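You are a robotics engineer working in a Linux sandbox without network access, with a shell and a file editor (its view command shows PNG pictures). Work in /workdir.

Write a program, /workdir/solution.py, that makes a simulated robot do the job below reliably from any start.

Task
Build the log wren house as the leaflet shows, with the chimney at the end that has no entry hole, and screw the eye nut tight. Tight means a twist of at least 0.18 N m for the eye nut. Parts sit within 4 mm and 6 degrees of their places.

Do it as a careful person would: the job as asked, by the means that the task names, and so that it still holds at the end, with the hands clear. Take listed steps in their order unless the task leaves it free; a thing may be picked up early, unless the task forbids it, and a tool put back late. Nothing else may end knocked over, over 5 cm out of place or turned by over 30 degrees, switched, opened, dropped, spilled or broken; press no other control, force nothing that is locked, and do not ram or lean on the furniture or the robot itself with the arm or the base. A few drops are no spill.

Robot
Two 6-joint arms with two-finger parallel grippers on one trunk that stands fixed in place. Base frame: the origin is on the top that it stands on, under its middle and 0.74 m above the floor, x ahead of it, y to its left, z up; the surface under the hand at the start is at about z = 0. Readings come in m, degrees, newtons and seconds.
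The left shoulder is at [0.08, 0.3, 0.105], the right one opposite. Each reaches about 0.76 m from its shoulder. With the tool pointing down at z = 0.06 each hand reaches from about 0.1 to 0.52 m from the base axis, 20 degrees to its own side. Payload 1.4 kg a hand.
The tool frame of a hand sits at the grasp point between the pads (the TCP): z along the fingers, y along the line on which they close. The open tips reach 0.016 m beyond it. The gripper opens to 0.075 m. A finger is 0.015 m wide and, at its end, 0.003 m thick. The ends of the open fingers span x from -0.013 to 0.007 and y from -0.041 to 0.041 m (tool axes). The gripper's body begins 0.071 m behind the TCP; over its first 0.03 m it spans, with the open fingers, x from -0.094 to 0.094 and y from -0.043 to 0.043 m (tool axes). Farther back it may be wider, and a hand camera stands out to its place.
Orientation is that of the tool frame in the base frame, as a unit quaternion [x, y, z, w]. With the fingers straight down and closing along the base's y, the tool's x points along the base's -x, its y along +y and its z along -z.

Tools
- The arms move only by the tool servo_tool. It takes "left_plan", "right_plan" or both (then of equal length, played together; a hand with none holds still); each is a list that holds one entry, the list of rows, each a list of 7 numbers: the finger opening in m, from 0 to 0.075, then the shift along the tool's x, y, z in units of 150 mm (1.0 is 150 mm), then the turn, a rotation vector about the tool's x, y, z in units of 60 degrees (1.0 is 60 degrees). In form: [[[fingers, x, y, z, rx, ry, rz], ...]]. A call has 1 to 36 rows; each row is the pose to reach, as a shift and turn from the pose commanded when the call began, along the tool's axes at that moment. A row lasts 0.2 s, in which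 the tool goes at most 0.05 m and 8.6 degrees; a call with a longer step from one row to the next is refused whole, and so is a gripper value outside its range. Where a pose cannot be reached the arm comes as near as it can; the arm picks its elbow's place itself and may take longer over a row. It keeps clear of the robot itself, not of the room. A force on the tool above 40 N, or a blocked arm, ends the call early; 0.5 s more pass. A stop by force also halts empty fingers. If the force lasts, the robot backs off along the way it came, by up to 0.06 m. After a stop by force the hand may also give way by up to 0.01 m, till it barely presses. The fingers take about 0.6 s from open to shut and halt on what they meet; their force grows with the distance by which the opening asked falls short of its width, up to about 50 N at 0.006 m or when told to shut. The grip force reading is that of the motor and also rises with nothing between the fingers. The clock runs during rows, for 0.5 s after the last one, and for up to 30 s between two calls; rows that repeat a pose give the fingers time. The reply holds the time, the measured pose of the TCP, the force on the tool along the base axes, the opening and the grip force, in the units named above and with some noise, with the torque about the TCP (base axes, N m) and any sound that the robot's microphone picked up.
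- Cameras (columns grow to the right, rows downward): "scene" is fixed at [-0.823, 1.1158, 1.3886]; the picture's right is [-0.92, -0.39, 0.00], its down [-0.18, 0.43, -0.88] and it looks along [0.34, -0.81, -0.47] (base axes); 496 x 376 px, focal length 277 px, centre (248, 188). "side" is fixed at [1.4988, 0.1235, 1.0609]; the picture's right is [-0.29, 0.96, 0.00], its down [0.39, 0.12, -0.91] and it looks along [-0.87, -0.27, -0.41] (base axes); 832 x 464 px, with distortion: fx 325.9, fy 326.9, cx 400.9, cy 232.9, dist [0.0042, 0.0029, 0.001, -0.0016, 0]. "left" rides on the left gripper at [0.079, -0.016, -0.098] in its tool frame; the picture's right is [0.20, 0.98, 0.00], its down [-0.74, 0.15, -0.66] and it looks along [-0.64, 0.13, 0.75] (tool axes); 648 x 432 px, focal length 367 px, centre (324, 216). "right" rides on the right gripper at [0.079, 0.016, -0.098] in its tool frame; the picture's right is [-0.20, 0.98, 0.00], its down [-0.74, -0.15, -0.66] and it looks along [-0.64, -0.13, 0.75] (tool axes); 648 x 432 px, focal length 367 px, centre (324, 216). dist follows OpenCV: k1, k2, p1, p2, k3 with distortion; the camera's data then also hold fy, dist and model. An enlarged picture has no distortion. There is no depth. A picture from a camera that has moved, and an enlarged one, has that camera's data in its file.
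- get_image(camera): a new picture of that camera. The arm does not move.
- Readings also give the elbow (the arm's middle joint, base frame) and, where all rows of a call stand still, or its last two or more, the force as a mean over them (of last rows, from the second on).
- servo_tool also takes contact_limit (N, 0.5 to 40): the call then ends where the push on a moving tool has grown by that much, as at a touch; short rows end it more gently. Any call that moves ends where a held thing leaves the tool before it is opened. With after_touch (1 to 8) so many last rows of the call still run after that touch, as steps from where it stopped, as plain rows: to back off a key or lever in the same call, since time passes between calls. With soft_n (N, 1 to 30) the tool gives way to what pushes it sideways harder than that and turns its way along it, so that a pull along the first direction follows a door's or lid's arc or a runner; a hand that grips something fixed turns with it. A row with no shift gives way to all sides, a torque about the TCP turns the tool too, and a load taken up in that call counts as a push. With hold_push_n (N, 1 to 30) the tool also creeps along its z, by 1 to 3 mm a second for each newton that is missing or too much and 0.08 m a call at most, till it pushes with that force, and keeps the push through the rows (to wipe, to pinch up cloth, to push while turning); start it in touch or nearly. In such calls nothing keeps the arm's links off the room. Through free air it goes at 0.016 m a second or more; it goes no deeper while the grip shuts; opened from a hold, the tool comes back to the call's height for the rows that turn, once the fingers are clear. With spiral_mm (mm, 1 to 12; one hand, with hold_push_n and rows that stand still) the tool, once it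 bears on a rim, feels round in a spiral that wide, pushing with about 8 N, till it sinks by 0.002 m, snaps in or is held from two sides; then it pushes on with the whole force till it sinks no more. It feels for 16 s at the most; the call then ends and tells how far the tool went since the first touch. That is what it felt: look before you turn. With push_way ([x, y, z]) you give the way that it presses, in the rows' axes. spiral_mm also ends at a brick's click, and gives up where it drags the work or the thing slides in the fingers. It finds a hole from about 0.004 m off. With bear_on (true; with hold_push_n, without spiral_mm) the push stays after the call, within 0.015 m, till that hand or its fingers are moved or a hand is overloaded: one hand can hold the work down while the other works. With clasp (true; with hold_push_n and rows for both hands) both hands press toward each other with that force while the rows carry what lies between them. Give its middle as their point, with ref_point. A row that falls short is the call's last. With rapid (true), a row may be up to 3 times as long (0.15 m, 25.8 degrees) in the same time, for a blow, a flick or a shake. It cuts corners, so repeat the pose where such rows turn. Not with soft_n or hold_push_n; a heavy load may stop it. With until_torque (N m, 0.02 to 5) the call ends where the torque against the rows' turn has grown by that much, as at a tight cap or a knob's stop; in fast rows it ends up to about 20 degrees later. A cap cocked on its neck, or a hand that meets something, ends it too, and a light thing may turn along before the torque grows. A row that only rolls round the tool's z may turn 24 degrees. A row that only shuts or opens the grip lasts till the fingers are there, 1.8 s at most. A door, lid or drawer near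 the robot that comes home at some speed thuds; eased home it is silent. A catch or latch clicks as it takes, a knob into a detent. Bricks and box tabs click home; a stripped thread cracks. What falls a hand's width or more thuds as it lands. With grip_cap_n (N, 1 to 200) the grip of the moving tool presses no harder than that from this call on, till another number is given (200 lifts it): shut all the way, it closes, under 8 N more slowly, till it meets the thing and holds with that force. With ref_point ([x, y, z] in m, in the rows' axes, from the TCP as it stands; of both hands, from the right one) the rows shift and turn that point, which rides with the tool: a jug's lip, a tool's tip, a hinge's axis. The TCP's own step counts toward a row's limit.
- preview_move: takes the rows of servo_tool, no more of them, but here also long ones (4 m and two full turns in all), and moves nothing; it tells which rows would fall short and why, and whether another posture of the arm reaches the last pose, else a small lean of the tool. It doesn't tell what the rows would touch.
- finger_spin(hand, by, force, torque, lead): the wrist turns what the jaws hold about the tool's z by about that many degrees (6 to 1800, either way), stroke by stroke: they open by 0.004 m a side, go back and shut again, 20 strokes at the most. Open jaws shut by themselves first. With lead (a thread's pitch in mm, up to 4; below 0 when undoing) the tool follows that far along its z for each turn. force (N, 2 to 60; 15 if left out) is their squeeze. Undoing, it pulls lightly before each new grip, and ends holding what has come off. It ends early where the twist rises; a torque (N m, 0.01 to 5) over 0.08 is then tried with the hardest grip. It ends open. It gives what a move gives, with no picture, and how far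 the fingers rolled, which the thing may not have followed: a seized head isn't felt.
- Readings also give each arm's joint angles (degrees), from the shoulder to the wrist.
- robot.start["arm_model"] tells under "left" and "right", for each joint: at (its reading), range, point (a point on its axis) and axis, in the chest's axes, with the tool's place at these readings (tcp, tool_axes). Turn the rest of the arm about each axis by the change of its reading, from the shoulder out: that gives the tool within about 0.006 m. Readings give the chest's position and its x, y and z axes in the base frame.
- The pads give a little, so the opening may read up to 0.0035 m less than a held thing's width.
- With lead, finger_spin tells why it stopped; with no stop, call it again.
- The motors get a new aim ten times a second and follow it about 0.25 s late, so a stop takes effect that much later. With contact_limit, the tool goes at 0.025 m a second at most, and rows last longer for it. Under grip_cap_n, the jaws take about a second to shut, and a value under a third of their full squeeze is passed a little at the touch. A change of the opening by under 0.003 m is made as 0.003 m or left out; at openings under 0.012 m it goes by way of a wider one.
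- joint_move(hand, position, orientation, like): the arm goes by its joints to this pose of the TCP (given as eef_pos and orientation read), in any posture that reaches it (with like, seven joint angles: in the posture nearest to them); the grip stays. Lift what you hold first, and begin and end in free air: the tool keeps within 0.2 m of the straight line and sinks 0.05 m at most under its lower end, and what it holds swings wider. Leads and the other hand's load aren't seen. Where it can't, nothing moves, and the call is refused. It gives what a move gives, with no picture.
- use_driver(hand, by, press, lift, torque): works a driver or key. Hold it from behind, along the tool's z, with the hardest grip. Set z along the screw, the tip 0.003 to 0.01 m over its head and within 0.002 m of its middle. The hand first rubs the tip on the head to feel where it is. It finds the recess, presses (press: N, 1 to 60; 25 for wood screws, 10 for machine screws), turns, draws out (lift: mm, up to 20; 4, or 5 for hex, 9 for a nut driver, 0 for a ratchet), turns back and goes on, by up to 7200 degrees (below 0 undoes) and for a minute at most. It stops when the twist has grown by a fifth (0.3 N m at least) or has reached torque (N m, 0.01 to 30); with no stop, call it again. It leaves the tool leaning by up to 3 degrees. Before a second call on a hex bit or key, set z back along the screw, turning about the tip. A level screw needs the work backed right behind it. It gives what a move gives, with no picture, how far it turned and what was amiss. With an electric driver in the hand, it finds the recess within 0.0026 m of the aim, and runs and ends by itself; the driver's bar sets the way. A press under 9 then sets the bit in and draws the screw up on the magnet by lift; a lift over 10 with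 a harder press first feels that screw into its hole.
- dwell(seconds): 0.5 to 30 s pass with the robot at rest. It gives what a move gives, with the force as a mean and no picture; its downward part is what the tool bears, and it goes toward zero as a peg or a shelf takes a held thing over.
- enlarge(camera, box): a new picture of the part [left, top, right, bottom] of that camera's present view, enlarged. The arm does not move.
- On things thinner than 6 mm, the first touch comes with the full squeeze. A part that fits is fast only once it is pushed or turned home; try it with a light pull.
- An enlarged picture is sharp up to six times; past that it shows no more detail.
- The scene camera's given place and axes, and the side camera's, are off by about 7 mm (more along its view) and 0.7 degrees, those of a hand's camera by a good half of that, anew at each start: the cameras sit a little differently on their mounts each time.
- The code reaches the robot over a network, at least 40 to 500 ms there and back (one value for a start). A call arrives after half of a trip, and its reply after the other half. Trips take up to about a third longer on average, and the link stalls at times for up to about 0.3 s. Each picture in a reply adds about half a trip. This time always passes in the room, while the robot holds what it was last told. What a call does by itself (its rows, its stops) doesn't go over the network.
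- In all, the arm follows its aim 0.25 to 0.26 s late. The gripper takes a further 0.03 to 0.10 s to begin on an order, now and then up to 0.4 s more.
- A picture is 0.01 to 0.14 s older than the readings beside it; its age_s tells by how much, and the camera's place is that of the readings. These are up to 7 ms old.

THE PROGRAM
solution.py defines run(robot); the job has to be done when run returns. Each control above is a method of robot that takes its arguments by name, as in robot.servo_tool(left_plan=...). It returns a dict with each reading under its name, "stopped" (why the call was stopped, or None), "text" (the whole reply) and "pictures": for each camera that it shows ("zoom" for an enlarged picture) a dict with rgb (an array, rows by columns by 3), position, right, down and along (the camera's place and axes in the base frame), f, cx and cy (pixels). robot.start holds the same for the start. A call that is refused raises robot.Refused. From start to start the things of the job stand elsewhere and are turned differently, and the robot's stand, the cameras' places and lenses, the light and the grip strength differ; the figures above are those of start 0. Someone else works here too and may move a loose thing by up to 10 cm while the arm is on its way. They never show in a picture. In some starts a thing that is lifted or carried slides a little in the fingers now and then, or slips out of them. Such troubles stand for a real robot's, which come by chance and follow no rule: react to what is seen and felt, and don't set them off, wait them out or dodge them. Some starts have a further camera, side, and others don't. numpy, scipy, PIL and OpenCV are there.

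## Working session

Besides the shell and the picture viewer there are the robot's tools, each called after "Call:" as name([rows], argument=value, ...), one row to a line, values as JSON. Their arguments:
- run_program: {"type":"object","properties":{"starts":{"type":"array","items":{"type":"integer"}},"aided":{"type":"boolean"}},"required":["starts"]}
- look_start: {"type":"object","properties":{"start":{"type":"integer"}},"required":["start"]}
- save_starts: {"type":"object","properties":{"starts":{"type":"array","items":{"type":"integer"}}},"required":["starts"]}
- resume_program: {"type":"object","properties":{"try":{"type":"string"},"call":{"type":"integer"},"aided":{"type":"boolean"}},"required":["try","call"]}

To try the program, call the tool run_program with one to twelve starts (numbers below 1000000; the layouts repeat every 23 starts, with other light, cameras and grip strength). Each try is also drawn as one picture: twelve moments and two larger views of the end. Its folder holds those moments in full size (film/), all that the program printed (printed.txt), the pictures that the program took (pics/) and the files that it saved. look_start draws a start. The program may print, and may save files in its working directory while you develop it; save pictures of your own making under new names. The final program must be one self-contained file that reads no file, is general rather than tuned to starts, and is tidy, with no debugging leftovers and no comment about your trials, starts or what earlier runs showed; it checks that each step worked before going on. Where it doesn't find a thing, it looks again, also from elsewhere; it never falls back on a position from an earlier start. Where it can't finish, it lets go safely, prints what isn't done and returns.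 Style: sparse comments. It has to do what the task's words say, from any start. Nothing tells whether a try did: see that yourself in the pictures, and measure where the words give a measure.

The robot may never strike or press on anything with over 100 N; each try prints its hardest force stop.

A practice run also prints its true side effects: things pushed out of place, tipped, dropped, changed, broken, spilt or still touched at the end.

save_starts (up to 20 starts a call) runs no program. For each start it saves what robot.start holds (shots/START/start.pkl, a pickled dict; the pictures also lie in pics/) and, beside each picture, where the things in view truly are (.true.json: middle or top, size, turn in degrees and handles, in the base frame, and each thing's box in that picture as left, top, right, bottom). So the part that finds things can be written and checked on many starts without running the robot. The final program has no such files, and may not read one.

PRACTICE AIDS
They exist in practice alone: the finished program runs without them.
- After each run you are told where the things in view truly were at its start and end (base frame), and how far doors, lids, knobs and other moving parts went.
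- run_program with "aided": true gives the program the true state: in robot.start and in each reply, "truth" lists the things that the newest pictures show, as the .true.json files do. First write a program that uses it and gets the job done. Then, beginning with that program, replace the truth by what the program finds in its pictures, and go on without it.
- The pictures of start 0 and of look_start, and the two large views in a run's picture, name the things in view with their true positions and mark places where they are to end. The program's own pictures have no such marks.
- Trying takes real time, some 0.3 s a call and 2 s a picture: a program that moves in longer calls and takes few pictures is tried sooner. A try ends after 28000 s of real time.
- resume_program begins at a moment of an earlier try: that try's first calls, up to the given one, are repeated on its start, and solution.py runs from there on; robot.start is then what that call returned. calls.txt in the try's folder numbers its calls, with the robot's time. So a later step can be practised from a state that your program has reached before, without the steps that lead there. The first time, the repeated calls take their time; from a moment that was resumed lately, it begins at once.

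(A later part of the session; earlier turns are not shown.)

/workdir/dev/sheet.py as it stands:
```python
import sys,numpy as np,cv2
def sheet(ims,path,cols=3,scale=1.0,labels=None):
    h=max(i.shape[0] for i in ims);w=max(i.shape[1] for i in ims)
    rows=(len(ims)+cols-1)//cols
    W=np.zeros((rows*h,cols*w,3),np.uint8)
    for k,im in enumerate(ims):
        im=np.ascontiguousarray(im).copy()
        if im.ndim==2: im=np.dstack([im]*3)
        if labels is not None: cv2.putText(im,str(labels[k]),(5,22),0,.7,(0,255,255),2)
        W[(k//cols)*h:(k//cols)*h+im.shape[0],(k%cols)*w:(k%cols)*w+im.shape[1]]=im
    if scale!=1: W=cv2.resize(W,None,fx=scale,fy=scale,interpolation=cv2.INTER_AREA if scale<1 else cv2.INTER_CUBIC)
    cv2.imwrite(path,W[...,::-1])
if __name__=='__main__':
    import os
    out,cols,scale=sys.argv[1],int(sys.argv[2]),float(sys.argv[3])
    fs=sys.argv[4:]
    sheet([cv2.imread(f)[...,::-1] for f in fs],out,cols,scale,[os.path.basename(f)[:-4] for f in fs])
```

View /workdir/v/a.png

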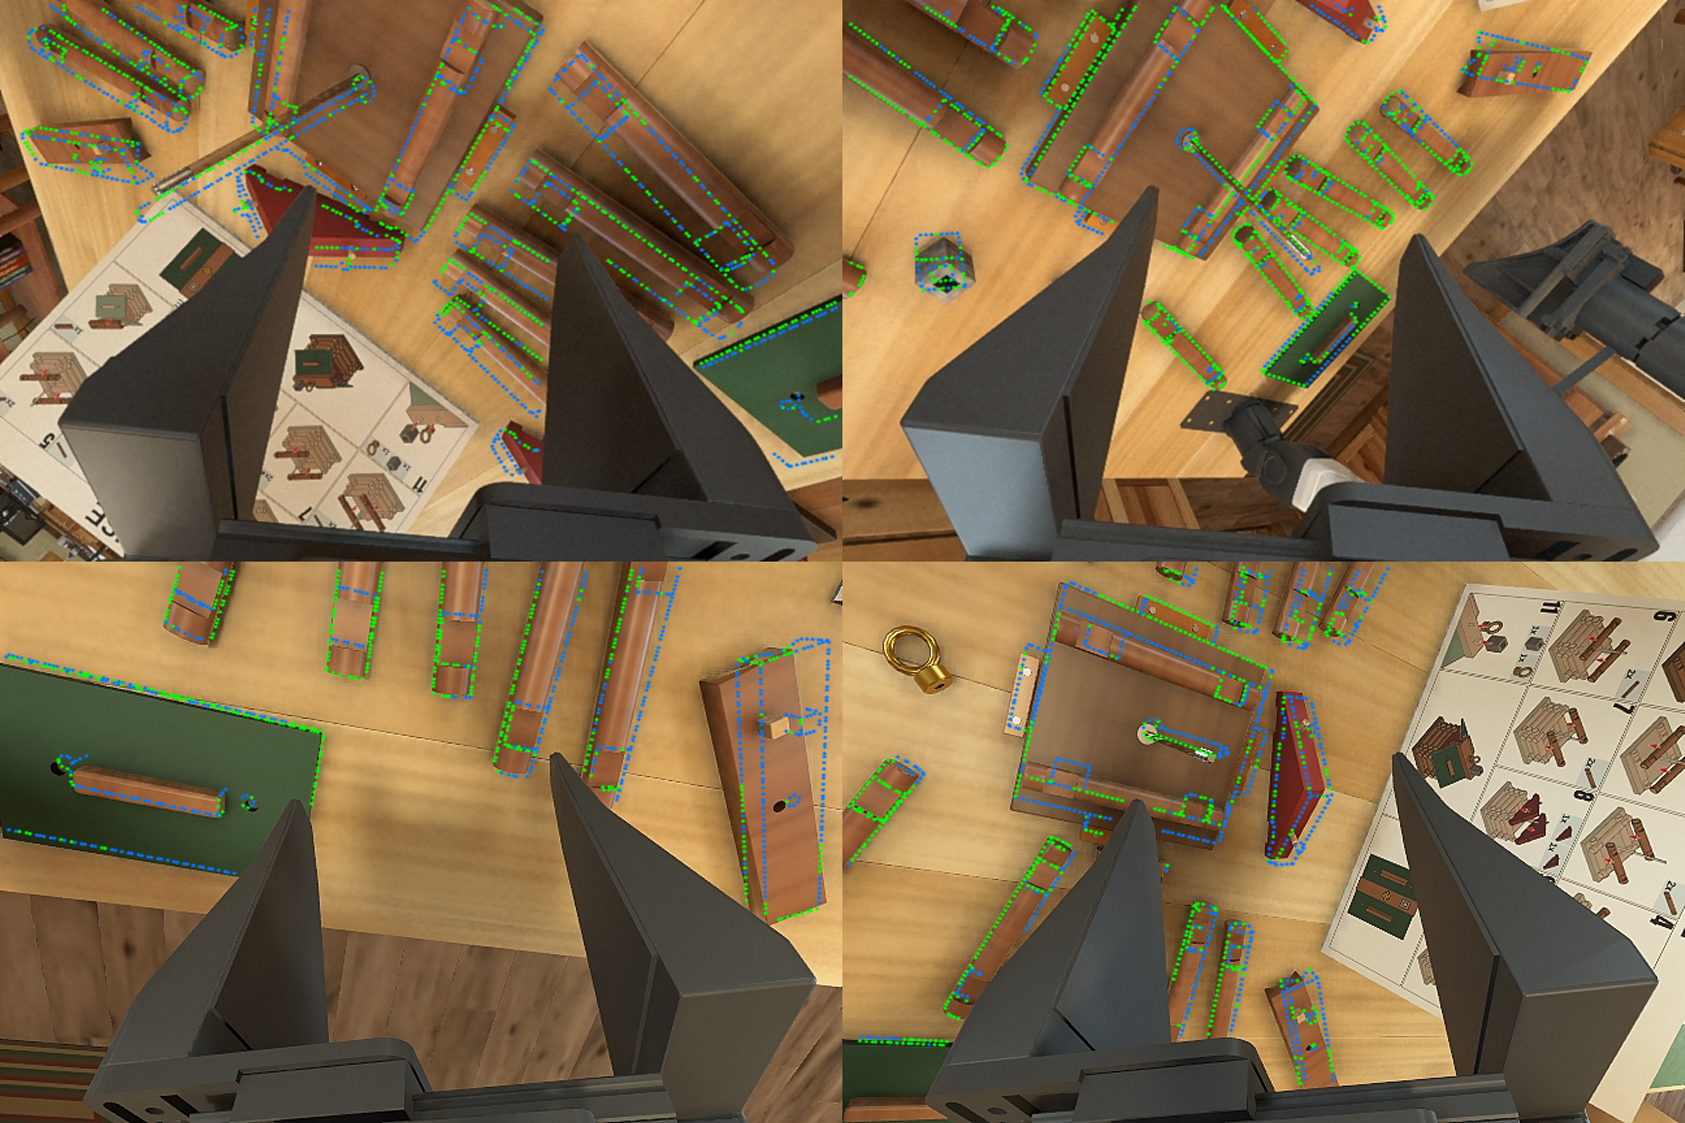

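```bash
cd /workdir; ls; ls src dev runs v | head -120; cat src/a_geo.py
```

```text
dev
pics
runs
shots
solution.py
src
start0
v
dev:
__pycache__
boot.py
cal1.pkl
fitkin.py
genviews.py
kin.py
kin0.py
lib.py
sfm.py
sheet.py
t1.py
views.pkl

runs:
002_start1
003_start1
004_start1
005_start1
005_start2
005_start6
006_start1
007_start1

src:
a_geo.py
b_shapes.py
c_vision.py

v:
a.png
b.png
c.png
d.png
e.png
s2.txt
s6.txt
"""Builds the log wren house with two arms, guided by their hand cameras."""
import itertools
import math

import cv2
import numpy as np
from scipy.spatial import ConvexHull
from scipy.spatial.transform import Rotation

MM = 0.001
DEG = math.pi / 180
EX, EY, EZ = np.eye(3)


# ---------------------------------------------------------------- geometry

def rot(v):
    return cv2.Rodrigues(np.array(v, float))[0]


def rotvec(R):
    return Rotation.from_matrix(R[:3, :3]).as_rotvec()


def frame(R=None, t=(0, 0, 0)):
    T = np.eye(4)
    if R is not None:
        T[:3, :3] = R
    T[:3, 3] = t
    return T


def shift(*t):
    return frame(None, t if len(t) == 3 else t[0])


def turn(v):
    return frame(rot(v))


def inv(T):
    return frame(T[:3, :3].T, -T[:3, :3].T @ T[:3, 3])


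def put(T, points):
    return np.asarray(points) @ T[:3, :3].T + T[:3, 3]


def unit(v):
    v = np.asarray(v, float)
    return v / np.maximum(np.linalg.norm(v, axis=-1, keepdims=True), 1e-12)


def norm(v):
    return np.linalg.norm(v, axis=-1)


def cross(a, b):
    return np.stack([a[..., 1] * b[..., 2] - a[..., 2] * b[..., 1],
                     a[..., 2] * b[..., 0] - a[..., 0] * b[..., 2],
                     a[..., 0] * b[..., 1] - a[..., 1] * b[..., 0]], -1)


def wrap(a, period=2 * math.pi):
    return (a + period / 2) % period - period / 2


def yaw_of(T):
    return math.atan2(T[1, 0], T[0, 0])


def flat(x, y, yaw, z=0.0):
    return frame(rot(EZ * yaw), (x, y, z))


def blend(A, B, t):
    R = rot(t * rotvec(B[:3, :3] @ A[:3, :3].T)) @ A[:3, :3]
    return frame(R, A[:3, 3] + t * (B[:3, 3] - A[:3, 3]))


def gap(A, B):
    return norm(A[:3, 3] - B[:3, 3]), norm(rotvec(A[:3, :3] @ B[:3, :3].T))


def twists(T):
    """Base-frame twists of small shifts along and turns about the axes of T."""
    R = T[:3, :3]
    return np.block([[R, cross(T[:3, 3], R.T).T], [np.zeros((3, 3)), R]])


# ---------------------------------------------------------------- kinematics

UPPER, FORE, FORE_UP, WRIST = 0.264, 0.245, 0.060, 0.074
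TCP_FROM_WRIST = np.array([0.044, 0.0, 0.1662])
TOOL_AHEAD = np.array([[0, 0, 1], [0, 1, 0], [-1, 0, 0]], float)


def joint_limits(side):
    base = (-173, 148) if side > 0 else (-148, 173)
    return np.array([base, (-88, 118), (2, 175), (-88, 88), (-88, 88), (-118, 118)]).T * DEG


def forward(side, q):
    """Tool pose, and a point and the axis of each joint."""
    Rb = rot(EZ * q[0])
    elbow = q[1] + q[2] - math.pi / 2
    R4 = Rb @ rot(EY * (elbow + q[3]))
    R5 = R4 @ rot(EZ * q[4])
    R = R5 @ rot(EX * q[5]) @ TOOL_AHEAD
    p1 = np.array([0.06, 0.3 * side, 0.105])
    p2 = p1 + Rb[:, 0] * 0.02
    p3 = p2 + UPPER * (math.sin(q[1]) * Rb[:, 0] + math.cos(q[1]) * EZ)
    p4 = p3 + Rb @ rot(EY * elbow) @ (FORE, 0, FORE_UP)
    p5 = p4 + WRIST * R4[:, 0]
    axes = np.array([EZ, Rb[:, 1], Rb[:, 1], Rb[:, 1], R4[:, 2], R5[:, 0]])
    return frame(R, p5 + R @ TCP_FROM_WRIST), np.array([p1, p2, p3, p4, p5, p5]), axes


def inverse(side, T):
    """Joint angles for one tool pose or a stack of them; NaN where out of reach."""
    R = T[..., :3, :3]
    w = T[..., :3, 3] - R @ TCP_FROM_WRIST - (0.06, 0.3 * side, 0.105)
    q1 = np.arctan2(w[..., 1], w[..., 0])
    c, s = np.cos(q1), np.sin(q1)
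    out = R[..., 0, 2] * c + R[..., 1, 2] * s
    across = R[..., 1, :] * c[..., None] - R[..., 0, :] * s[..., None]
    pitch = wrap(np.arctan2(-R[..., 2, 2], out) - 1) + 1
    q5 = np.arcsin(np.clip(across[..., 2], -1, 1))
    q6 = np.arctan2(across[..., 0], across[..., 1])
    r = np.hypot(w[..., 0], w[..., 1]) - 0.02 - WRIST * np.cos(pitch)
    z = w[..., 2] + WRIST * np.sin(pitch)
    d, fore = np.hypot(r, z), math.hypot(FORE, FORE_UP)
    with np.errstate(invalid="ignore"):
        q2 = np.arctan2(r, z) - np.arccos((UPPER ** 2 + d * d - fore ** 2) / (2 * UPPER * d))
        q3 = np.arccos((d * d - UPPER ** 2 - fore ** 2) / (2 * UPPER * fore)) + math.atan2(FORE_UP, FORE)
    return np.stack([q1, q2, q3, pitch - q2 - q3 + math.pi / 2, q5, q6], -1)


def leeway(side, q):
    """Angle left to the nearest joint limit; the elbow is kept off its straight line."""
    low, high = joint_limits(side)
    low[2] = 24 * DEG
    return np.nan_to_num(np.minimum(q - low, high - q).min(-1), nan=-1.0)
```

```bash
cd /workdir; cat src/b_shapes.py; cat src/c_vision.py
```

```text
# ---------------------------------------------------------------- shapes of the parts

class Shape:
    """Convex pieces and marked lines (mm), sampled along their edges."""

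    def __init__(self, pieces, marks=(), step=2.0):
        self.pieces = [np.array(p, float) * MM for p in pieces]
        self.planes, edges = [], []
        for k, V in enumerate(self.pieces):
            hull = ConvexHull(V)
            eq = hull.equations
            self.planes.append(eq[np.unique(eq.round(5) + 0.0, axis=0, return_index=True)[1]])
            for i, corners in enumerate(hull.simplices):
                for n, j in enumerate(hull.neighbors[i]):
                    if j > i and eq[i, :3] @ eq[j, :3] < 0.99999:
                        edges.append((*V[np.delete(corners, n)], eq[i, :3], eq[j, :3], k))
        for line, normal in marks:
            line = np.array(line, float) * MM
            edges += [(a, b, unit(normal), unit(normal), -1) for a, b in zip(line, line[1:])]
        a, b, n1, n2, owner = map(np.array, zip(*edges))
        count = np.ceil(norm(b - a) / (step * MM) - 1e-6).astype(int)
        e = np.repeat(np.arange(len(a)), count)
        t = np.concatenate([(np.arange(n) + 0.5) / n for n in count])
        points = a[e] + t[:, None] * (b - a)[e]
        keep = np.ones(len(e), bool)
        for k, planes in enumerate(self.planes):
            buried = (points @ planes[:, :3].T + planes[:, 3]).max(1) < 2e-5
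            keep &= ~buried | (owner[e] == k) | (owner[e] < 0)
        e = e[keep]
        self.points, self.along, self.n1, self.n2 = points[keep], unit(b - a)[e], n1[e], n2[e]
        self.crease = ((n1 * n2).sum(1) < 0.55)[e] | (owner[e] < 0)
        self.length = (norm(b - a) / count)[e]
        self.corners = np.vstack(self.pieces)
        self.low, self.high = self.corners.min(0), self.corners.max(0)
        self.middle = (self.low + self.high) / 2
        self.radius = norm(self.corners - self.middle).max()
        self.bounds = np.c_[np.r_[np.eye(3), -np.eye(3)], np.r_[-self.high, self.low]]

    def distance(self, points):
        """Lower bound of each point's distance; negative inside."""
        return np.min([(points @ p[:, :3].T + p[:, 3]).max(-1) for p in self.planes], axis=0)


def box(x, y, z):
    spans = [(-v / 2, v / 2) if np.isscalar(v) else v for v in (x, y, z)]
    return np.array(list(itertools.product(*spans)), float)


def circle(radius, n=16):
    t = np.arange(n + 1) * 2 * math.pi / n
    return radius * np.c_[np.cos(t), np.sin(t)]


def prism(outline, axis, *levels):
    return np.vstack([np.insert(np.array(outline, float), axis, v, axis=1) for v in levels])


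def lathe(*rings):
    return np.vstack([prism(circle(r)[:-1], 2, z) for r, z in rings])


def square(side):
    return side / 2 * np.array([(-1, -1), (1, -1), (1, 1), (-1, 1), (-1, -1)])


DIM = dict(
    log_l=80, log_w=10.5, log_h=11, log_e=2.6, notch_c=52, notch_w=24.5, floor=5.5,
    base_x=85, base_y=80, base_z=16, sill_z=16, sill_c=52, rod_r=3, rod_z=190, washer=8,
    cleat_l=60, cleat_w=14, cleat_z=10, cleat_x=86, cleat_y=81,
    gable_l=80, gable_t=10.5, eave=13, apex=69, gable_n=5.5, gable_c=52, gable_w=24.5,
    peg_s=60, peg_r=3, peg_l=12, entry_z=32, entry_r=14,
    roof_l=90, roof_w=52.5, roof_t=5, handle_l=80, handle_w=14, handle_z=21, handle_y=0,
    hole_c=52, hole_y=0, hole_r=4,
    ridge_l=90, ridge_w=18, ridge_h=20, ridge_v=12, ridge_f=17.5, ridge_r=3.7, stub_x=52, stub_w=10, stub_z=32,
    chimney_w=24, chimney_h=30, flue=11.5,
    collar_r=10, collar_h=12, ring_z=27, ring_r=13, wire=3.2)


def log_pieces(d, bottom=None):
    def outline(z):
        y = d["log_w"] * np.maximum(1 - np.abs(z / d["log_h"]) ** d["log_e"], 0) ** (1 / d["log_e"])
        return np.r_[np.c_[y, z], np.c_[-y, z]]
    half = np.r_[0.45 * d["floor"], d["floor"], d["log_h"] * np.array([0.68, 0.82, 0.92, 0.98, 1.0])]
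    z = np.r_[0.0, half, -half] if bottom is None else np.r_[half, bottom]
    full, band = outline(z), outline(z[np.abs(z) <= d["floor"]])
    inner, outer = d["notch_c"] - d["notch_w"] / 2, d["notch_c"] + d["notch_w"] / 2
    pieces, marks, w = [prism(full, 0, -inner, inner)], [], outline(half[1:2])[0, 0]
    for s in (1, -1):
        pieces += [prism(band, 0, s * inner, s * outer), prism(full, 0, s * outer, s * d["log_l"])]
        for x, up in itertools.product((inner, outer), (1, -1) if bottom is None else (1,)):
            marks.append(([(s * x, -w, up * d["floor"]), (s * x, w, up * d["floor"])], EZ * up))
    return pieces, marks


def base_pieces(d):
    pieces = [box(2 * d["base_x"], 2 * d["base_y"], (0, d["base_z"])),
              lathe((d["rod_r"], d["base_z"]), (d["rod_r"], d["rod_z"] - 1.5), (d["rod_r"] - 1, d["rod_z"]))]
    marks = [(prism(circle(d["washer"]), 2, d["base_z"] + 1), EZ)]
    for s in (1, -1):
        at = np.array([0, s * d["sill_c"], d["sill_z"]])
        sill, lines = log_pieces(d, bottom=d["base_z"] - d["sill_z"])
        pieces += [p + at for p in sill]
        marks += [(line + at, normal) for line, normal in lines]
    return pieces, marks


def cleat_pieces(d):
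    out, z = np.array([0, d["cleat_w"]]), (0, d["cleat_z"])
    return [p for s in (1, -1) for p in (box(s * (d["cleat_x"] + out), d["cleat_l"], z),
                                         box(d["cleat_l"], s * (d["cleat_y"] + out), z))], []


def gable_pieces(d, entry):
    end, n, t = d["gable_l"], d["gable_n"], d["gable_t"]
    inner, outer = d["gable_c"] - d["gable_w"] / 2, d["gable_c"] + d["gable_w"] / 2
    slope = math.atan2(d["apex"] - d["eave"], end)
    pieces = [prism([(-end, n), (end, n), (end, d["eave"]), (0, d["apex"]), (-end, d["eave"])], 1, -t, t),
              box(2 * inner, 2 * t, (0, n))]
    marks = []
    for s in (1, -1):
        peg = lathe((d["peg_r"], 0), (d["peg_r"], d["peg_l"] - 0.8), (d["peg_r"] - 0.8, d["peg_l"]))
        pieces += [box((s * outer, s * end), 2 * t, (0, n)),
                   (peg + EX * s * d["peg_s"]) @ rot(EY * s * slope).T + EZ * d["apex"]]
        if entry:
            marks.append((prism(circle(d["entry_r"], 24) + (0, d["entry_z"]), 1, s * t), EY * s))
    return pieces, marks


def roof_pieces(d):
    w, z = d["handle_w"] / 2, d["handle_z"]
    section = np.array([(s * y, h) for s in (1, -1) for y, h in ((w, d["roof_t"]), (w, z - 2), (w - 2, z))])
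    handle = prism(section + (d["handle_y"], 0), 0, -d["handle_l"] / 2, d["handle_l"] / 2)
    holes = [(prism(circle(d["hole_r"]) + (s * d["hole_c"], d["hole_y"]), 2, d["roof_t"]), EZ) for s in (1, -1)]
    return [box(2 * d["roof_l"], 2 * d["roof_w"], (0, d["roof_t"])), handle], holes


def ridge_pieces(d):
    w, h = d["ridge_w"], d["ridge_h"]
    halves = [prism([(0, d["ridge_v"]), (s * d["ridge_f"], 0), (s * w, 0), (s * w, h), (0, h)],
                    0, -d["ridge_l"], d["ridge_l"]) for s in (1, -1)]
    stub = box(d["stub_w"], d["stub_w"], (h, d["stub_z"])) + EX * d["stub_x"]
    return halves + [stub], [(prism(circle(d["ridge_r"]), 2, h), EZ)]


def chimney_pieces(d):
    w, h = d["chimney_w"], d["chimney_h"]
    return [box(w, w, (0, h))], [(prism(square(d["flue"]), 2, z), EZ * s) for z, s in ((0, -1), (h, 1))]


def nut_pieces(d):
    r, h = d["collar_r"], d["collar_h"]
    wire = circle(d["wire"], 12)[:-1]
    hoops = [np.c_[c * (d["ring_r"] + wire[:, 0]), wire[:, 1], d["ring_z"] + s * (d["ring_r"] + wire[:, 0])]
             for c, s in circle(1)]
    collar = lathe((r - 0.8, 0), (r, 0.8), (r, h - 0.8), (r - 0.8, h))
    return [collar] + [np.r_[a, b] for a, b in zip(hoops, hoops[1:])], [(prism(circle(3), 2, 0), -EZ)]


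BUILD = dict(log=log_pieces, base=base_pieces, cleats=cleat_pieces, roof=roof_pieces, ridge=ridge_pieces,
             plain=lambda d: gable_pieces(d, False), entry=lambda d: gable_pieces(d, True),
             chimney=chimney_pieces, nut=nut_pieces)
SHAPES = {kind: Shape(*build(DIM), step=1.0 if kind in ("nut", "chimney") else 2.0)
          for kind, build in BUILD.items()}


# ---------------------------------------------------------------- poses as unknowns

class Var:
    """Unknown numbers with a Gaussian prior."""

    def __init__(self, sigma, mean=None):
        self.sigma = np.array(sigma, float)
        self.mean = np.zeros(len(sigma)) if mean is None else np.array(mean, float)
        self.x = self.mean.copy()


def nudge(x):
    return frame(rot(x[3:]), x[:3])


class ArmModel:
    """How the true hand and its camera differ from the motors' readings."""

    def __init__(self, side):
        self.side = side
        self.zero = Var(np.array([1.5, 0.7, 0.7, 2.0, 1.5, 2.0]) * DEG, np.array([0, 0, 0, 0.5, 0, 0]) * DEG)
        self.sag = Var(np.array([0.05, 0.5, 0.5, 1.0, 1.5, 0.05]) * DEG, np.array([0, 1, 1, 3, 3, 0]) * DEG)
        self.mount = Var([4 * MM] * 3 + [0.4 * DEG] * 3)
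        right, along = unit([0.2030 * side, 0.9792, 0]), unit([-0.6430, 0.1333 * side, 0.7542])
        self.camera = frame(np.c_[right, np.cross(along, right), along], (0.0786, -0.0163 * side, -0.098))

    def levers(self, q):
        T, points, axes = forward(self.side, q)
        return -cross(axes, put(T, (-0.03, 0, -0.09)) - points)[:, 2]

    def error(self, q):
        lever = self.levers(q)
        play = np.array([0, 0, 0, 0.09, 0.07, 0]) * DEG * np.tanh(lever / 0.015)
        return self.zero.x + self.sag.x * lever + play

    def tool(self, q):
        return forward(self.side, q + self.error(q))[0]

    def joints(self, T):
        """Readings at which the true tool stands at T."""
        q = inverse(self.side, T)
        return q - self.error(q - self.zero.x) if np.isfinite(q).all() else q

    def eye(self):
        return self.camera @ nudge(self.mount.x)


class Stance:
    """One arm at rest at given readings."""

    def __init__(self, model, q, opening, slack=0.1):
        self.model, self.q, self.opening = model, q, opening
        self.slack = Var(np.array([1, 0.7, 0.7, 1, 1, 1]) * slack * DEG)
        self.lever, self.play = model.levers(q), model.error(q) - model.zero.x - model.sag.x * model.levers(q)

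    def state(self):
        m = self.model
        T, points, axes = forward(m.side, self.q + m.zero.x + m.sag.x * self.lever + self.play + self.slack.x)
        J = np.r_[cross(points, axes).T, axes.T]
        return T, {m.zero: J, m.sag: J * self.lever, self.slack: J}

    def camera(self):
        T, links = self.state()
        T = T @ self.model.eye()
        return T, {**links, self.model.mount: twists(T)}


class Body:
    """A part; its pose is given in the base frame, or in the tool frame of the arm that holds it."""

    def __init__(self, kind, pose, holder=None):
        self.kind, self.shape, self.holder = kind, SHAPES[kind], holder
        self.set(pose)

    def set(self, pose, shift_mm=0.01, turn_deg=0.01):
        self.origin = pose.copy()
        self.var = Var(np.r_[np.ones(3) * shift_mm * MM, np.ones(3) * turn_deg * DEG])

    def loosen(self, shift_mm, turn_deg):
        self.set(self.pose, shift_mm, turn_deg)

    @property
    def pose(self):
        return self.origin @ nudge(self.var.x)

    def state(self, stances):
        T, links = (np.eye(4), {}) if self.holder is None else stances[self.holder].state()
        T = T @ self.pose
        return T, {**links, self.var: twists(T)}


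# ---------------------------------------------------------------- fitting edges

class View:
    """A hand camera's picture, with the stances of both arms."""

    def __init__(self, picture, side, stances):
        self.rgb, self.side, self.stances = picture["rgb"], side, stances
        self.f, self.centre = picture["f"], np.array([picture["cx"], picture["cy"]]) - 0.5
        self.size = np.array(self.rgb.shape[1::-1])

    def camera(self):
        return self.stances[self.side].camera()

    def project(self, C, points):
        local = (points - C[:3, 3]) @ C[:3, :3]
        depth = np.where(local[..., 2:] > 0.01, local[..., 2:], np.nan)
        return np.nan_to_num(local[..., :2] / depth * self.f + self.centre, nan=-1e4), local

    def within(self, uv, margin=2):
        return ((uv > margin) & (uv < self.size - 1 - margin)).all(-1)

    def sample(self, uv):
        return cv2.remap(self.rgb, uv.astype(np.float32), None, cv2.INTER_LINEAR, borderMode=cv2.BORDER_REPLICATE)


def pierces(planes, points, eye, grow):
    """Which of the sight lines from the points to the eye pass through a convex piece."""
    a = points @ planes[:, :3].T + planes[:, 3] - grow
    b = planes[:, :3] @ eye + planes[:, 3] - grow
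    t = a / np.where(np.abs(a - b) < 1e-12, 1e-12, a - b)
    enter = np.where(a > 0, np.where(b > 0, 2.0, t), 0.0).max(1)
    leave = np.where((a <= 0) & (b > 0), t, 1.0).min(1)
    return enter < leave


def hidden(points, eye, blockers):
    out = np.zeros(len(points), bool)
    for shape, T, grow in blockers:
        Ti = inv(T)
        p, e = put(Ti, points), put(Ti, eye)
        near = np.flatnonzero(pierces(shape.bounds, p, e, max(grow, 0)) & ~out)
        for planes in shape.planes:
            if len(near):
                hit = pierces(planes, p[near], e, grow)
                out[near[hit]] = True
                near = near[~hit]
    return out


def blockers_in(view, bodies):
    return [(b.shape, b.state(view.stances)[0], -0.15 * MM) for b in bodies] + robot_blockers(view)


def robot_blockers(view):
    return []


class Edges:
    """The visible edge points of one body in one view, and the picture's edges near them."""

    def __init__(self, view, body, blockers, reach, limit=400):
        self.view, self.body = view, body
        shape, T, C = body.shape, body.state(view.stances)[0], view.camera()[0]
        sight = unit(put(inv(T), C[:3, 3]) - shape.points)
        f1, f2 = (sight * shape.n1).sum(1), (sight * shape.n2).sum(1)
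        rim = f1 * f2 < 0
        i = np.flatnonzero(rim | (shape.crease & (np.minimum(f1, f2) > 0.12)))
        world = put(T, shape.points[i])
        uv, local = view.project(C, world)
        ok = view.within(uv, 4)
        ok[ok] = ~hidden(world[ok], C[:3, 3], blockers)
        i, uv, local = i[ok], uv[ok], local[ok]
        d = shape.along[i] @ (C[:3, :3].T @ T[:3, :3]).T
        tangent = d[:, :2] - local[:, :2] * d[:, 2:] / local[:, 2:]
        pixels = norm(tangent) * shape.length[i] * view.f / local[:, 2]
        share = np.minimum(pixels / max(4.0, pixels.sum() / limit), 1) * (norm(tangent) > 0.15)
        ok = np.diff(np.floor(np.r_[0, np.cumsum(share)] + 1e-6)) > 0
        self.index, self.uv, self.tangent = i[ok], uv[ok], unit(tangent[ok])
        self.points, self.rim, self.count = shape.points[self.index], rim[self.index], int(ok.sum())
        self.normal = self.tangent[:, ::-1] * (1, -1)
        if self.count:
            self.scale = view.f / np.median(local[ok, 2])
            self.reach = int(np.clip(reach * self.scale, 3, 60))
            self.search()

    def search(self):
        steps = np.arange(-self.reach - 4, self.reach + 5)
        grid = self.uv[:, None] + steps[None, :, None] * self.normal[:, None]
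        rgb = np.mean([self.view.sample(grid + k * self.tangent[:, None]) for k in (-2, -1, 0, 1, 2)], axis=0)
        colour = np.log(rgb + 12) @ np.array([[0.3, 2.5, 0], [0.55, -2.5, 1.2], [0.15, 0, -1.2]])
        slope = (colour[:, 2:] - colour[:, :-2]) / 2
        size = norm(slope)
        sharp = norm(slope[:, 3:-3] - 0.35 * (slope[:, 6:] + slope[:, :-6]))
        left, mid, right = size[:, 2:-4], size[:, 3:-3], size[:, 4:-2]
        peak = (mid >= left) & (mid > right) & self.view.within(grid[:, 4:-4], 1)
        strength = np.where(peak, np.minimum(sharp, mid), 0)
        best = np.argsort(-strength, axis=1)[:, :5]
        place = steps[4:-4] + 0.5 * (left - right) / np.minimum(left - 2 * mid + right, -1e-9)
        self.found = np.take_along_axis(place, best, 1)
        strength = np.take_along_axis(strength, best, 1)
        self.weight = strength ** 2 / (strength ** 2 + 0.03 ** 2)
        self.weight *= np.sqrt(strength / np.maximum(strength[:, :1], 1e-6))

    def linear(self, T, C):
        """Each point's present offset along its normal (pixels) and its gradient by the body's twist."""
        world = put(T, self.points)
        uv, local = self.view.project(C, world)
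        g = np.c_[self.normal, -(self.normal * local[:, :2]).sum(1) / local[:, 2]] * self.view.f / local[:, 2:]
        g = g @ C[:3, :3].T
        return ((uv - self.uv) * self.normal).sum(1), np.c_[g, cross(world, g)]

    def match(self, offset, sigma):
        miss = self.found - offset[:, None]
        w = self.weight * np.exp(-0.5 * (miss / sigma) ** 2)
        total = w.sum(1)
        return (w * miss).sum(1) / np.maximum(total, 1e-9), total / (total + 0.15)

    def agreement(self, sigma=1.2):
        offset = self.linear(self.body.state(self.view.stances)[0], self.view.camera()[0])[0]
        return (self.weight * np.exp(-0.5 * ((self.found - offset[:, None]) / sigma) ** 2)).max(1)


def linearise(edges, columns, size):
    cameras, out = {}, []
    for e in edges:
        if e.view not in cameras:
            cameras[e.view] = e.view.camera()
        C, moves_camera = cameras[e.view]
        T, moves_body = e.body.state(e.view.stances)
        A = np.zeros((6, size))
        for links, sign in ((moves_body, 1), (moves_camera, -1)):
            for var, J in links.items():
                if var in columns:
                    A[:, columns[var]] += sign * J
        out.append((e, *e.linear(T, C), A))
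    return out


def fit(views, bodies, free, others=(), reaches=(3.0, 1.2)):
    """Moves the free unknowns until the bodies' edges lie on those of the pictures."""
    ends = np.cumsum([len(v.x) for v in free])
    columns = {v: slice(end - len(v.x), end) for v, end in zip(free, ends)}
    prior, mean = np.concatenate([v.sigma for v in free]) ** -2, np.concatenate([v.mean for v in free])
    edges, H = [], np.diag(prior)
    for reach in reaches:
        edges = []
        for view in views:
            blockers = blockers_in(view, [*bodies, *others])
            edges += [e for e in (Edges(view, b, blockers, reach * MM) for b in bodies) if e.count > 3]
        for part in (0.5, 0.4, 0.3, 0.22, 0.15, 0.1, 0.07, 0.0):
            x = np.concatenate([v.x for v in free])
            H, g = np.diag(prior), prior * (mean - x)
            for e, offset, J, A in linearise(edges, columns, ends[-1]):
                sigma = max(0.8, 0.2 * MM * e.scale, part * e.reach)
                miss, w = e.match(offset, sigma)
                w = w / (2 * max(1.0, 0.5 * sigma)) ** 2
                used = np.flatnonzero(A.any(0))
                A = A[:, used]
                H[np.ix_(used, used)] += A.T @ ((J.T * w) @ J) @ A
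                g[used] += A.T @ (J.T @ (w * miss))
            step = np.linalg.solve(H, g)
            for v in free:
                v.x = v.x + step[columns[v]]
    return edges
```

```bash
cd /workdir; cat dev/lib.py; cat dev/boot.py; cat solution.py
```

```text
import glob,pickle,sys,time,os
for _f in sorted(glob.glob('/workdir/src/*.py')):
    exec(compile(open(_f).read(),_f,'exec'))
sys.path.insert(0,'/workdir/dev')
from sheet import sheet
np.set_printoptions(precision=2,suppress=True,linewidth=200)
def draw(view,bodies,others=(),up=1,edges=None):
    im=cv2.resize(view.rgb,None,fx=up,fy=up,interpolation=cv2.INTER_CUBIC) if up!=1 else view.rgb.copy()
    bl=blockers_in(view,[*bodies,*others])
    for b in bodies:
        e=Edges(view,b,bl,1.2*MM,limit=2000)
        if not e.count: continue
        a=e.agreement()
        for p,k in zip((e.uv+.5)*up-.5,a):
            cv2.circle(im,tuple(np.round(p*16).astype(int).tolist()),12,(0,255,0) if k>.3 else (0,120,255),-1,cv2.LINE_AA,4)
    return im
def readq(side,r):
    a=np.delete(r[('left','right')[side<0]+'_joint angles'],2)*DEG
    return np.array([-side*a[0],a[1],a[2],a[3],side*(a[4]-math.pi/2),-side*a[5]])
from lib import *
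import json
from scipy.optimize import least_squares
def truth(start):
    T={}
    for f in glob.glob(f'/workdir/shots/{start}/pics/*.true.json'):
        for t in json.load(open(f))['things']:T[(t['name'],tuple(t['centre']))]=t
    out=[]
    for t in T.values():
        k={'notched log':'log','entry gable':'entry','plain gable':'plain','roof board':'roof'}[t['name']]
        out.append(Body(k,flat(*t['centre'][:2],(t['yaw']+(90 if k=='roof' else 0))*DEG,.011 if k=='log' else 0)))
    return out
def load(run,models):
    D=pickle.load(open(f'/workdir/runs/{run}/data.pkl','rb'));V=[];Z=[]
    for d in D:
        s=d['s'];st={s:Stance(models[s],readq(s,d['r']),.075)}
        V.append(View(d['p'],s,st))
        for n,p in d.get('z',[]):
            Z.append(View(p,s,st));Z[-1].name=f"{n} {d['i']}"
    return V,Z
def calib_sfm(run,V,models,W,sc):
    S=pickle.load(open(f'/workdir/runs/{run}/sfm.pkl','rb'))
    for s,m in models.items():
        idx=[i for i in range(len(V)) if V[i].side==s and S['cnt'][i]>60]
        def f(x):
            m.zero.x=x[:6];m.mount.x=x[6:];r=[]
            for i in idx:
                M=W@frame(S['R'][i],S['C'][i]*sc);C=V[i].camera()[0]
                r+=[(M[:3,3]-C[:3,3])*1e3,rotvec(M[:3,:3]@C[:3,:3].T)/DEG*5]
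            return np.concatenate(r+[x[:6]/m.zero.sigma,x[6:]/m.mount.sigma])
        r=least_squares(f,np.zeros(12));f(r.x);print(s,r.fun.std(),m.zero.x/DEG,m.mount.x[:3]*1e3,m.mount.x[3:]/DEG)
# crude own-finger mask from the pictures
def add_masks(V):
    M={}
    for s in(1,-1):
        med=np.median(np.array([v.rgb.max(2) for v in V if v.side==s]),0);m=(med<100).astype(np.uint8)
        M[s]=cv2.dilate(cv2.morphologyEx(m,cv2.MORPH_OPEN,np.ones((3,3))),np.ones((9,9)))>0
    def within(self,uv,margin=2):
        ok=((uv>margin)&(uv<self.size-1-margin)).all(-1)
        p=np.clip((uv-self.centre)*366.9/self.f+[323.5,215.5],0,[647,431]).astype(int)
        return ok&~M[self.side][p[...,1],p[...,0]]
    View.within=within
    return M
if __name__=='__main__':
    models={1:ArmModel(1),-1:ArmModel(-1)}
    V,_=load('005_start1',models);add_masks(V)
    calib_sfm('005_start1',V,models,nudge(np.r_[-14.5e-3,-5.35e-3,2.96e-3,np.array([-.42,1.69,.76])*DEG]),1.0177)
    B=truth(1)
    for b in B:b.loosen([.5,.5,.01],[.01,.01,.4])
    L=[b for b in B if b.kind=='log']
    t=time.time()
    free=[v for m in models.values() for v in(m.zero,m.mount,m.sag)]+[b.var for b in L]
    E=fit(V[::2],L,free,others=[b for b in B if b.kind!='log'],reaches=(8,4,2))
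    print(time.time()-t,np.mean(np.concatenate([e.agreement() for e in E])))
    for m in models.values():print(m.zero.x/DEG,m.sag.x/DEG,m.mount.x[:3]*1e3,m.mount.x[3:]/DEG)
    print(np.array([np.r_[b.var.x[:2]*1e3,b.var.x[5]/DEG] for b in L]).T)
    pickle.dump({s:(m.zero.x,m.sag.x,m.mount.x) for s,m in models.items()},open('cal1.pkl','wb'))
    B+=[Body('base',flat(.332,.031,0)),Body('cleats',flat(.332,.031,0)),Body('ridge',flat(.605,-.258,120*DEG)),Body('chimney',flat(.17,.129,.5))]
    sheet([draw(V[i],B) for i in(16,28,64,87)],'/workdir/v/a.png',2,1.3)
import sys,pickle;sys.path.insert(0,'/workdir/dev')
from kin import *
np.set_printoptions(precision=1,suppress=True,linewidth=200)
def run(robot):
    f=open('log.txt','w')
    h='left';s=1
    def rd(r):
        T=np.eye(4);T[:3,:3]=Ro.from_quat(r[h+'_orientation']).as_matrix();T[:3,3]=r[h+'_eef_pos'];return T
    def err(r,C):
        T=rd(r);return f"{(T[:3,3]-C[:3,3])*1e3} {np.degrees(Ro.from_matrix(T[:3,:3]@C[:3,:3].T).as_rotvec())}"
    C=pose([.3,.17,.12],0)
    r=robot.joint_move(hand=h,position=C[:3,3].tolist(),orientation=Ro.from_matrix(C[:3,:3]).as_quat().tolist())
    for k in range(4):
        r=robot.dwell(seconds=.6);print('jm',r['clock'],err(r,C),file=f)
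    def mv(d,n=1,hold=0,**kw):
        nonlocal C
        l=C[:3,:3].T@np.array(d)*1e-3/.15
        r=robot.servo_tool(left_plan=[[[.04,*(l*min(1,(k+1)/n)),0,0,0] for k in range(n+hold)]],**kw)
        C=C.copy();C[:3,3]+=np.array(d)*1e-3
        return r
    for d in ([0,0,-30],[1,0,0],[1,0,0],[1,0,0],[1,0,0],[-1,0,0],[-1,0,0],[-1,0,0],[-1,0,0],[0,1,0],[0,1,0],[0,1,0],[0,-1,0],[0,-1,0],[0,-1,0],[0,0,1],[0,0,1],[0,0,1],[0,0,-1],[0,0,-1],[0,0,-1],[3,0,0],[-3,0,0],[0,3,0],[0,-3,0],[0,0,3],[0,0,-3],[10,0,0],[-10,0,0],[0,10,0],[0,-10,0],[0,0,10],[0,0,-10],[0,0,0],[0,0,0]):
        r=mv(d);a=err(r,C);r=robot.dwell(seconds=.6);b=err(r,C);r=robot.dwell(seconds=1.5)
        print(d,a,'|',b,'|',err(r,C),np.array(r[h+'_mean force']),file=f)
    for k in range(2):
      r=mv([0,0,30],hold=8);print('up',err(r,C),file=f)
      for j in range(6):
        r=mv([0,0,-5],n=2);print('down',err(r,C),r[h+'_ft_force'],file=f)
```

```bash
cd /workdir; ls start0/pics pics shots/1 shots/1/pics; python3 dev/sheet.py v/a.png 2 1.0 start0/pics/000_scene.png start0/pics/000_side.png start0/pics/000_left.png start0/pics/000_right.png; cat dev/sheet.py; cat dev/genviews.py; cat runs/005_start1/calls.txt | head -10; ls runs/005_start1 runs/006_start1
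```

```text
pics:

shots/1:
pics
start.pkl

shots/1/pics:
000_left.json
000_left.png
000_left.true.json
000_right.json
000_right.png
000_right.true.json
000_scene.json
000_scene.png
000_scene.true.json
000_side.json
000_side.png
000_side.true.json

start0/pics:
000_left.json
000_left.png
000_right.json
000_right.png
000_scene.json
000_scene.png
000_side.json
000_side.png
import sys,numpy as np,cv2
def sheet(ims,path,cols=3,scale=1.0,labels=None):
    h=max(i.shape[0] for i in ims);w=max(i.shape[1] for i in ims)
    rows=(len(ims)+cols-1)//cols
    W=np.zeros((rows*h,cols*w,3),np.uint8)
    for k,im in enumerate(ims):
        im=np.ascontiguousarray(im).copy()
        if im.ndim==2: im=np.dstack([im]*3)
        if labels is not None: cv2.putText(im,str(labels[k]),(5,22),0,.7,(0,255,255),2)
        W[(k//cols)*h:(k//cols)*h+im.shape[0],(k%cols)*w:(k%cols)*w+im.shape[1]]=im
    if scale!=1: W=cv2.resize(W,None,fx=scale,fy=scale,interpolation=cv2.INTER_AREA if scale<1 else cv2.INTER_CUBIC)
    cv2.imwrite(path,W[...,::-1])
if __name__=='__main__':
    import os
    out,cols,scale=sys.argv[1],int(sys.argv[2]),float(sys.argv[3])
    fs=sys.argv[4:]
    sheet([cv2.imread(f)[...,::-1] for f in fs],out,cols,scale,[os.path.basename(f)[:-4] for f in fs])
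import sys,pickle;sys.path.insert(0,'/workdir/dev')
from kin import *
rng=np.random.default_rng(0)
def camT(s):
    C=np.eye(4);r=np.array([.2*s,.98,0]);a=np.array([-.64,.13*s,.75]);r/=np.linalg.norm(r);a-=r*(a@r);a/=np.linalg.norm(a)
    C[:3,:3]=np.c_[r,np.cross(a,r),a];C[:3,3]=[.079,-.016*s,-.098];return C
body=np.array([[0,.045,.02],[0,-.045,.02],[.1,.03,-.09],[.1,-.03,-.09],[-.09,.06,-.08],[-.09,-.06,-.08],[0,.1,-.08],[0,-.1,-.08],[-.04,0,-.17]])
def safe(s,q,zmin=.09):
    T,p,a=fk(s,q,True)
    X=np.r_[body@T[:3,:3].T+T[:3,3],p[3:]-[0,0,.04]]
    if X[:,2].min()<zmin or X[:,0].max()>.57 or (s*X[:,1]).min()<-.1:return False
    if ((np.hypot(X[:,0]-.33,X[:,1])<.11)&(X[:,2]<.23)).any():return False
    if (np.hypot(X[:,0]+.02,X[:,1])<.16).any():return False
    if (np.hypot(X[:,0]-.06,X[:,1]-.3*s)<.14).any():return False
    return True
out={}
for s in(1,-1):
    cur=np.radians([0,25,73,81,90,0]);L=[]
    while len(L)<45:
        q=rng.uniform(np.radians([-15,-30,20,20,35,-110]),np.radians([75,60,120,86,145,110]))
        if not safe(s,q):continue
        C=fk(s,q)@camT(s);d=C[:3,:3]@[0,-.25,1];d/=np.linalg.norm(d)
        if d[2]>-.6:continue
        P=C[:3,3]-d*C[2,3]/d[2]
        if not(.18<P[0]<.5 and -.1<s*P[1]<.3):continue
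        if not all(safe(s,cur+(q-cur)*t) for t in np.linspace(0,1,20)):continue
        L.append(q);cur=q
        print(s,np.degrees(q).round(),C[:3,3].round(2),P.round(2))
    home=np.radians([0,25,73,81,90,0])
    while not all(safe(s,L[-1]+(home-L[-1])*t) for t in np.linspace(0,1,20)):L.pop()
    out[s]=L+[home]
pickle.dump(out,open('/workdir/dev/views.pkl','wb'))
1 1.2 s joint_move
2 2.7 s dwell
3 2.9 s get_image
4 4.3 s joint_move
5 5.7 s dwell
6 6.0 s get_image
7 7.3 s joint_move
8 8.7 s dwell
9 8.9 s get_image
10 10.9 s joint_move
runs/005_start1:
calls.txt
data.pkl
film
film.png
pics
printed.txt
sfm.pkl
solution.py

runs/006_start1:
calls.txt
data.pkl
film
film.png
pics
printed.txt
solution.py
```

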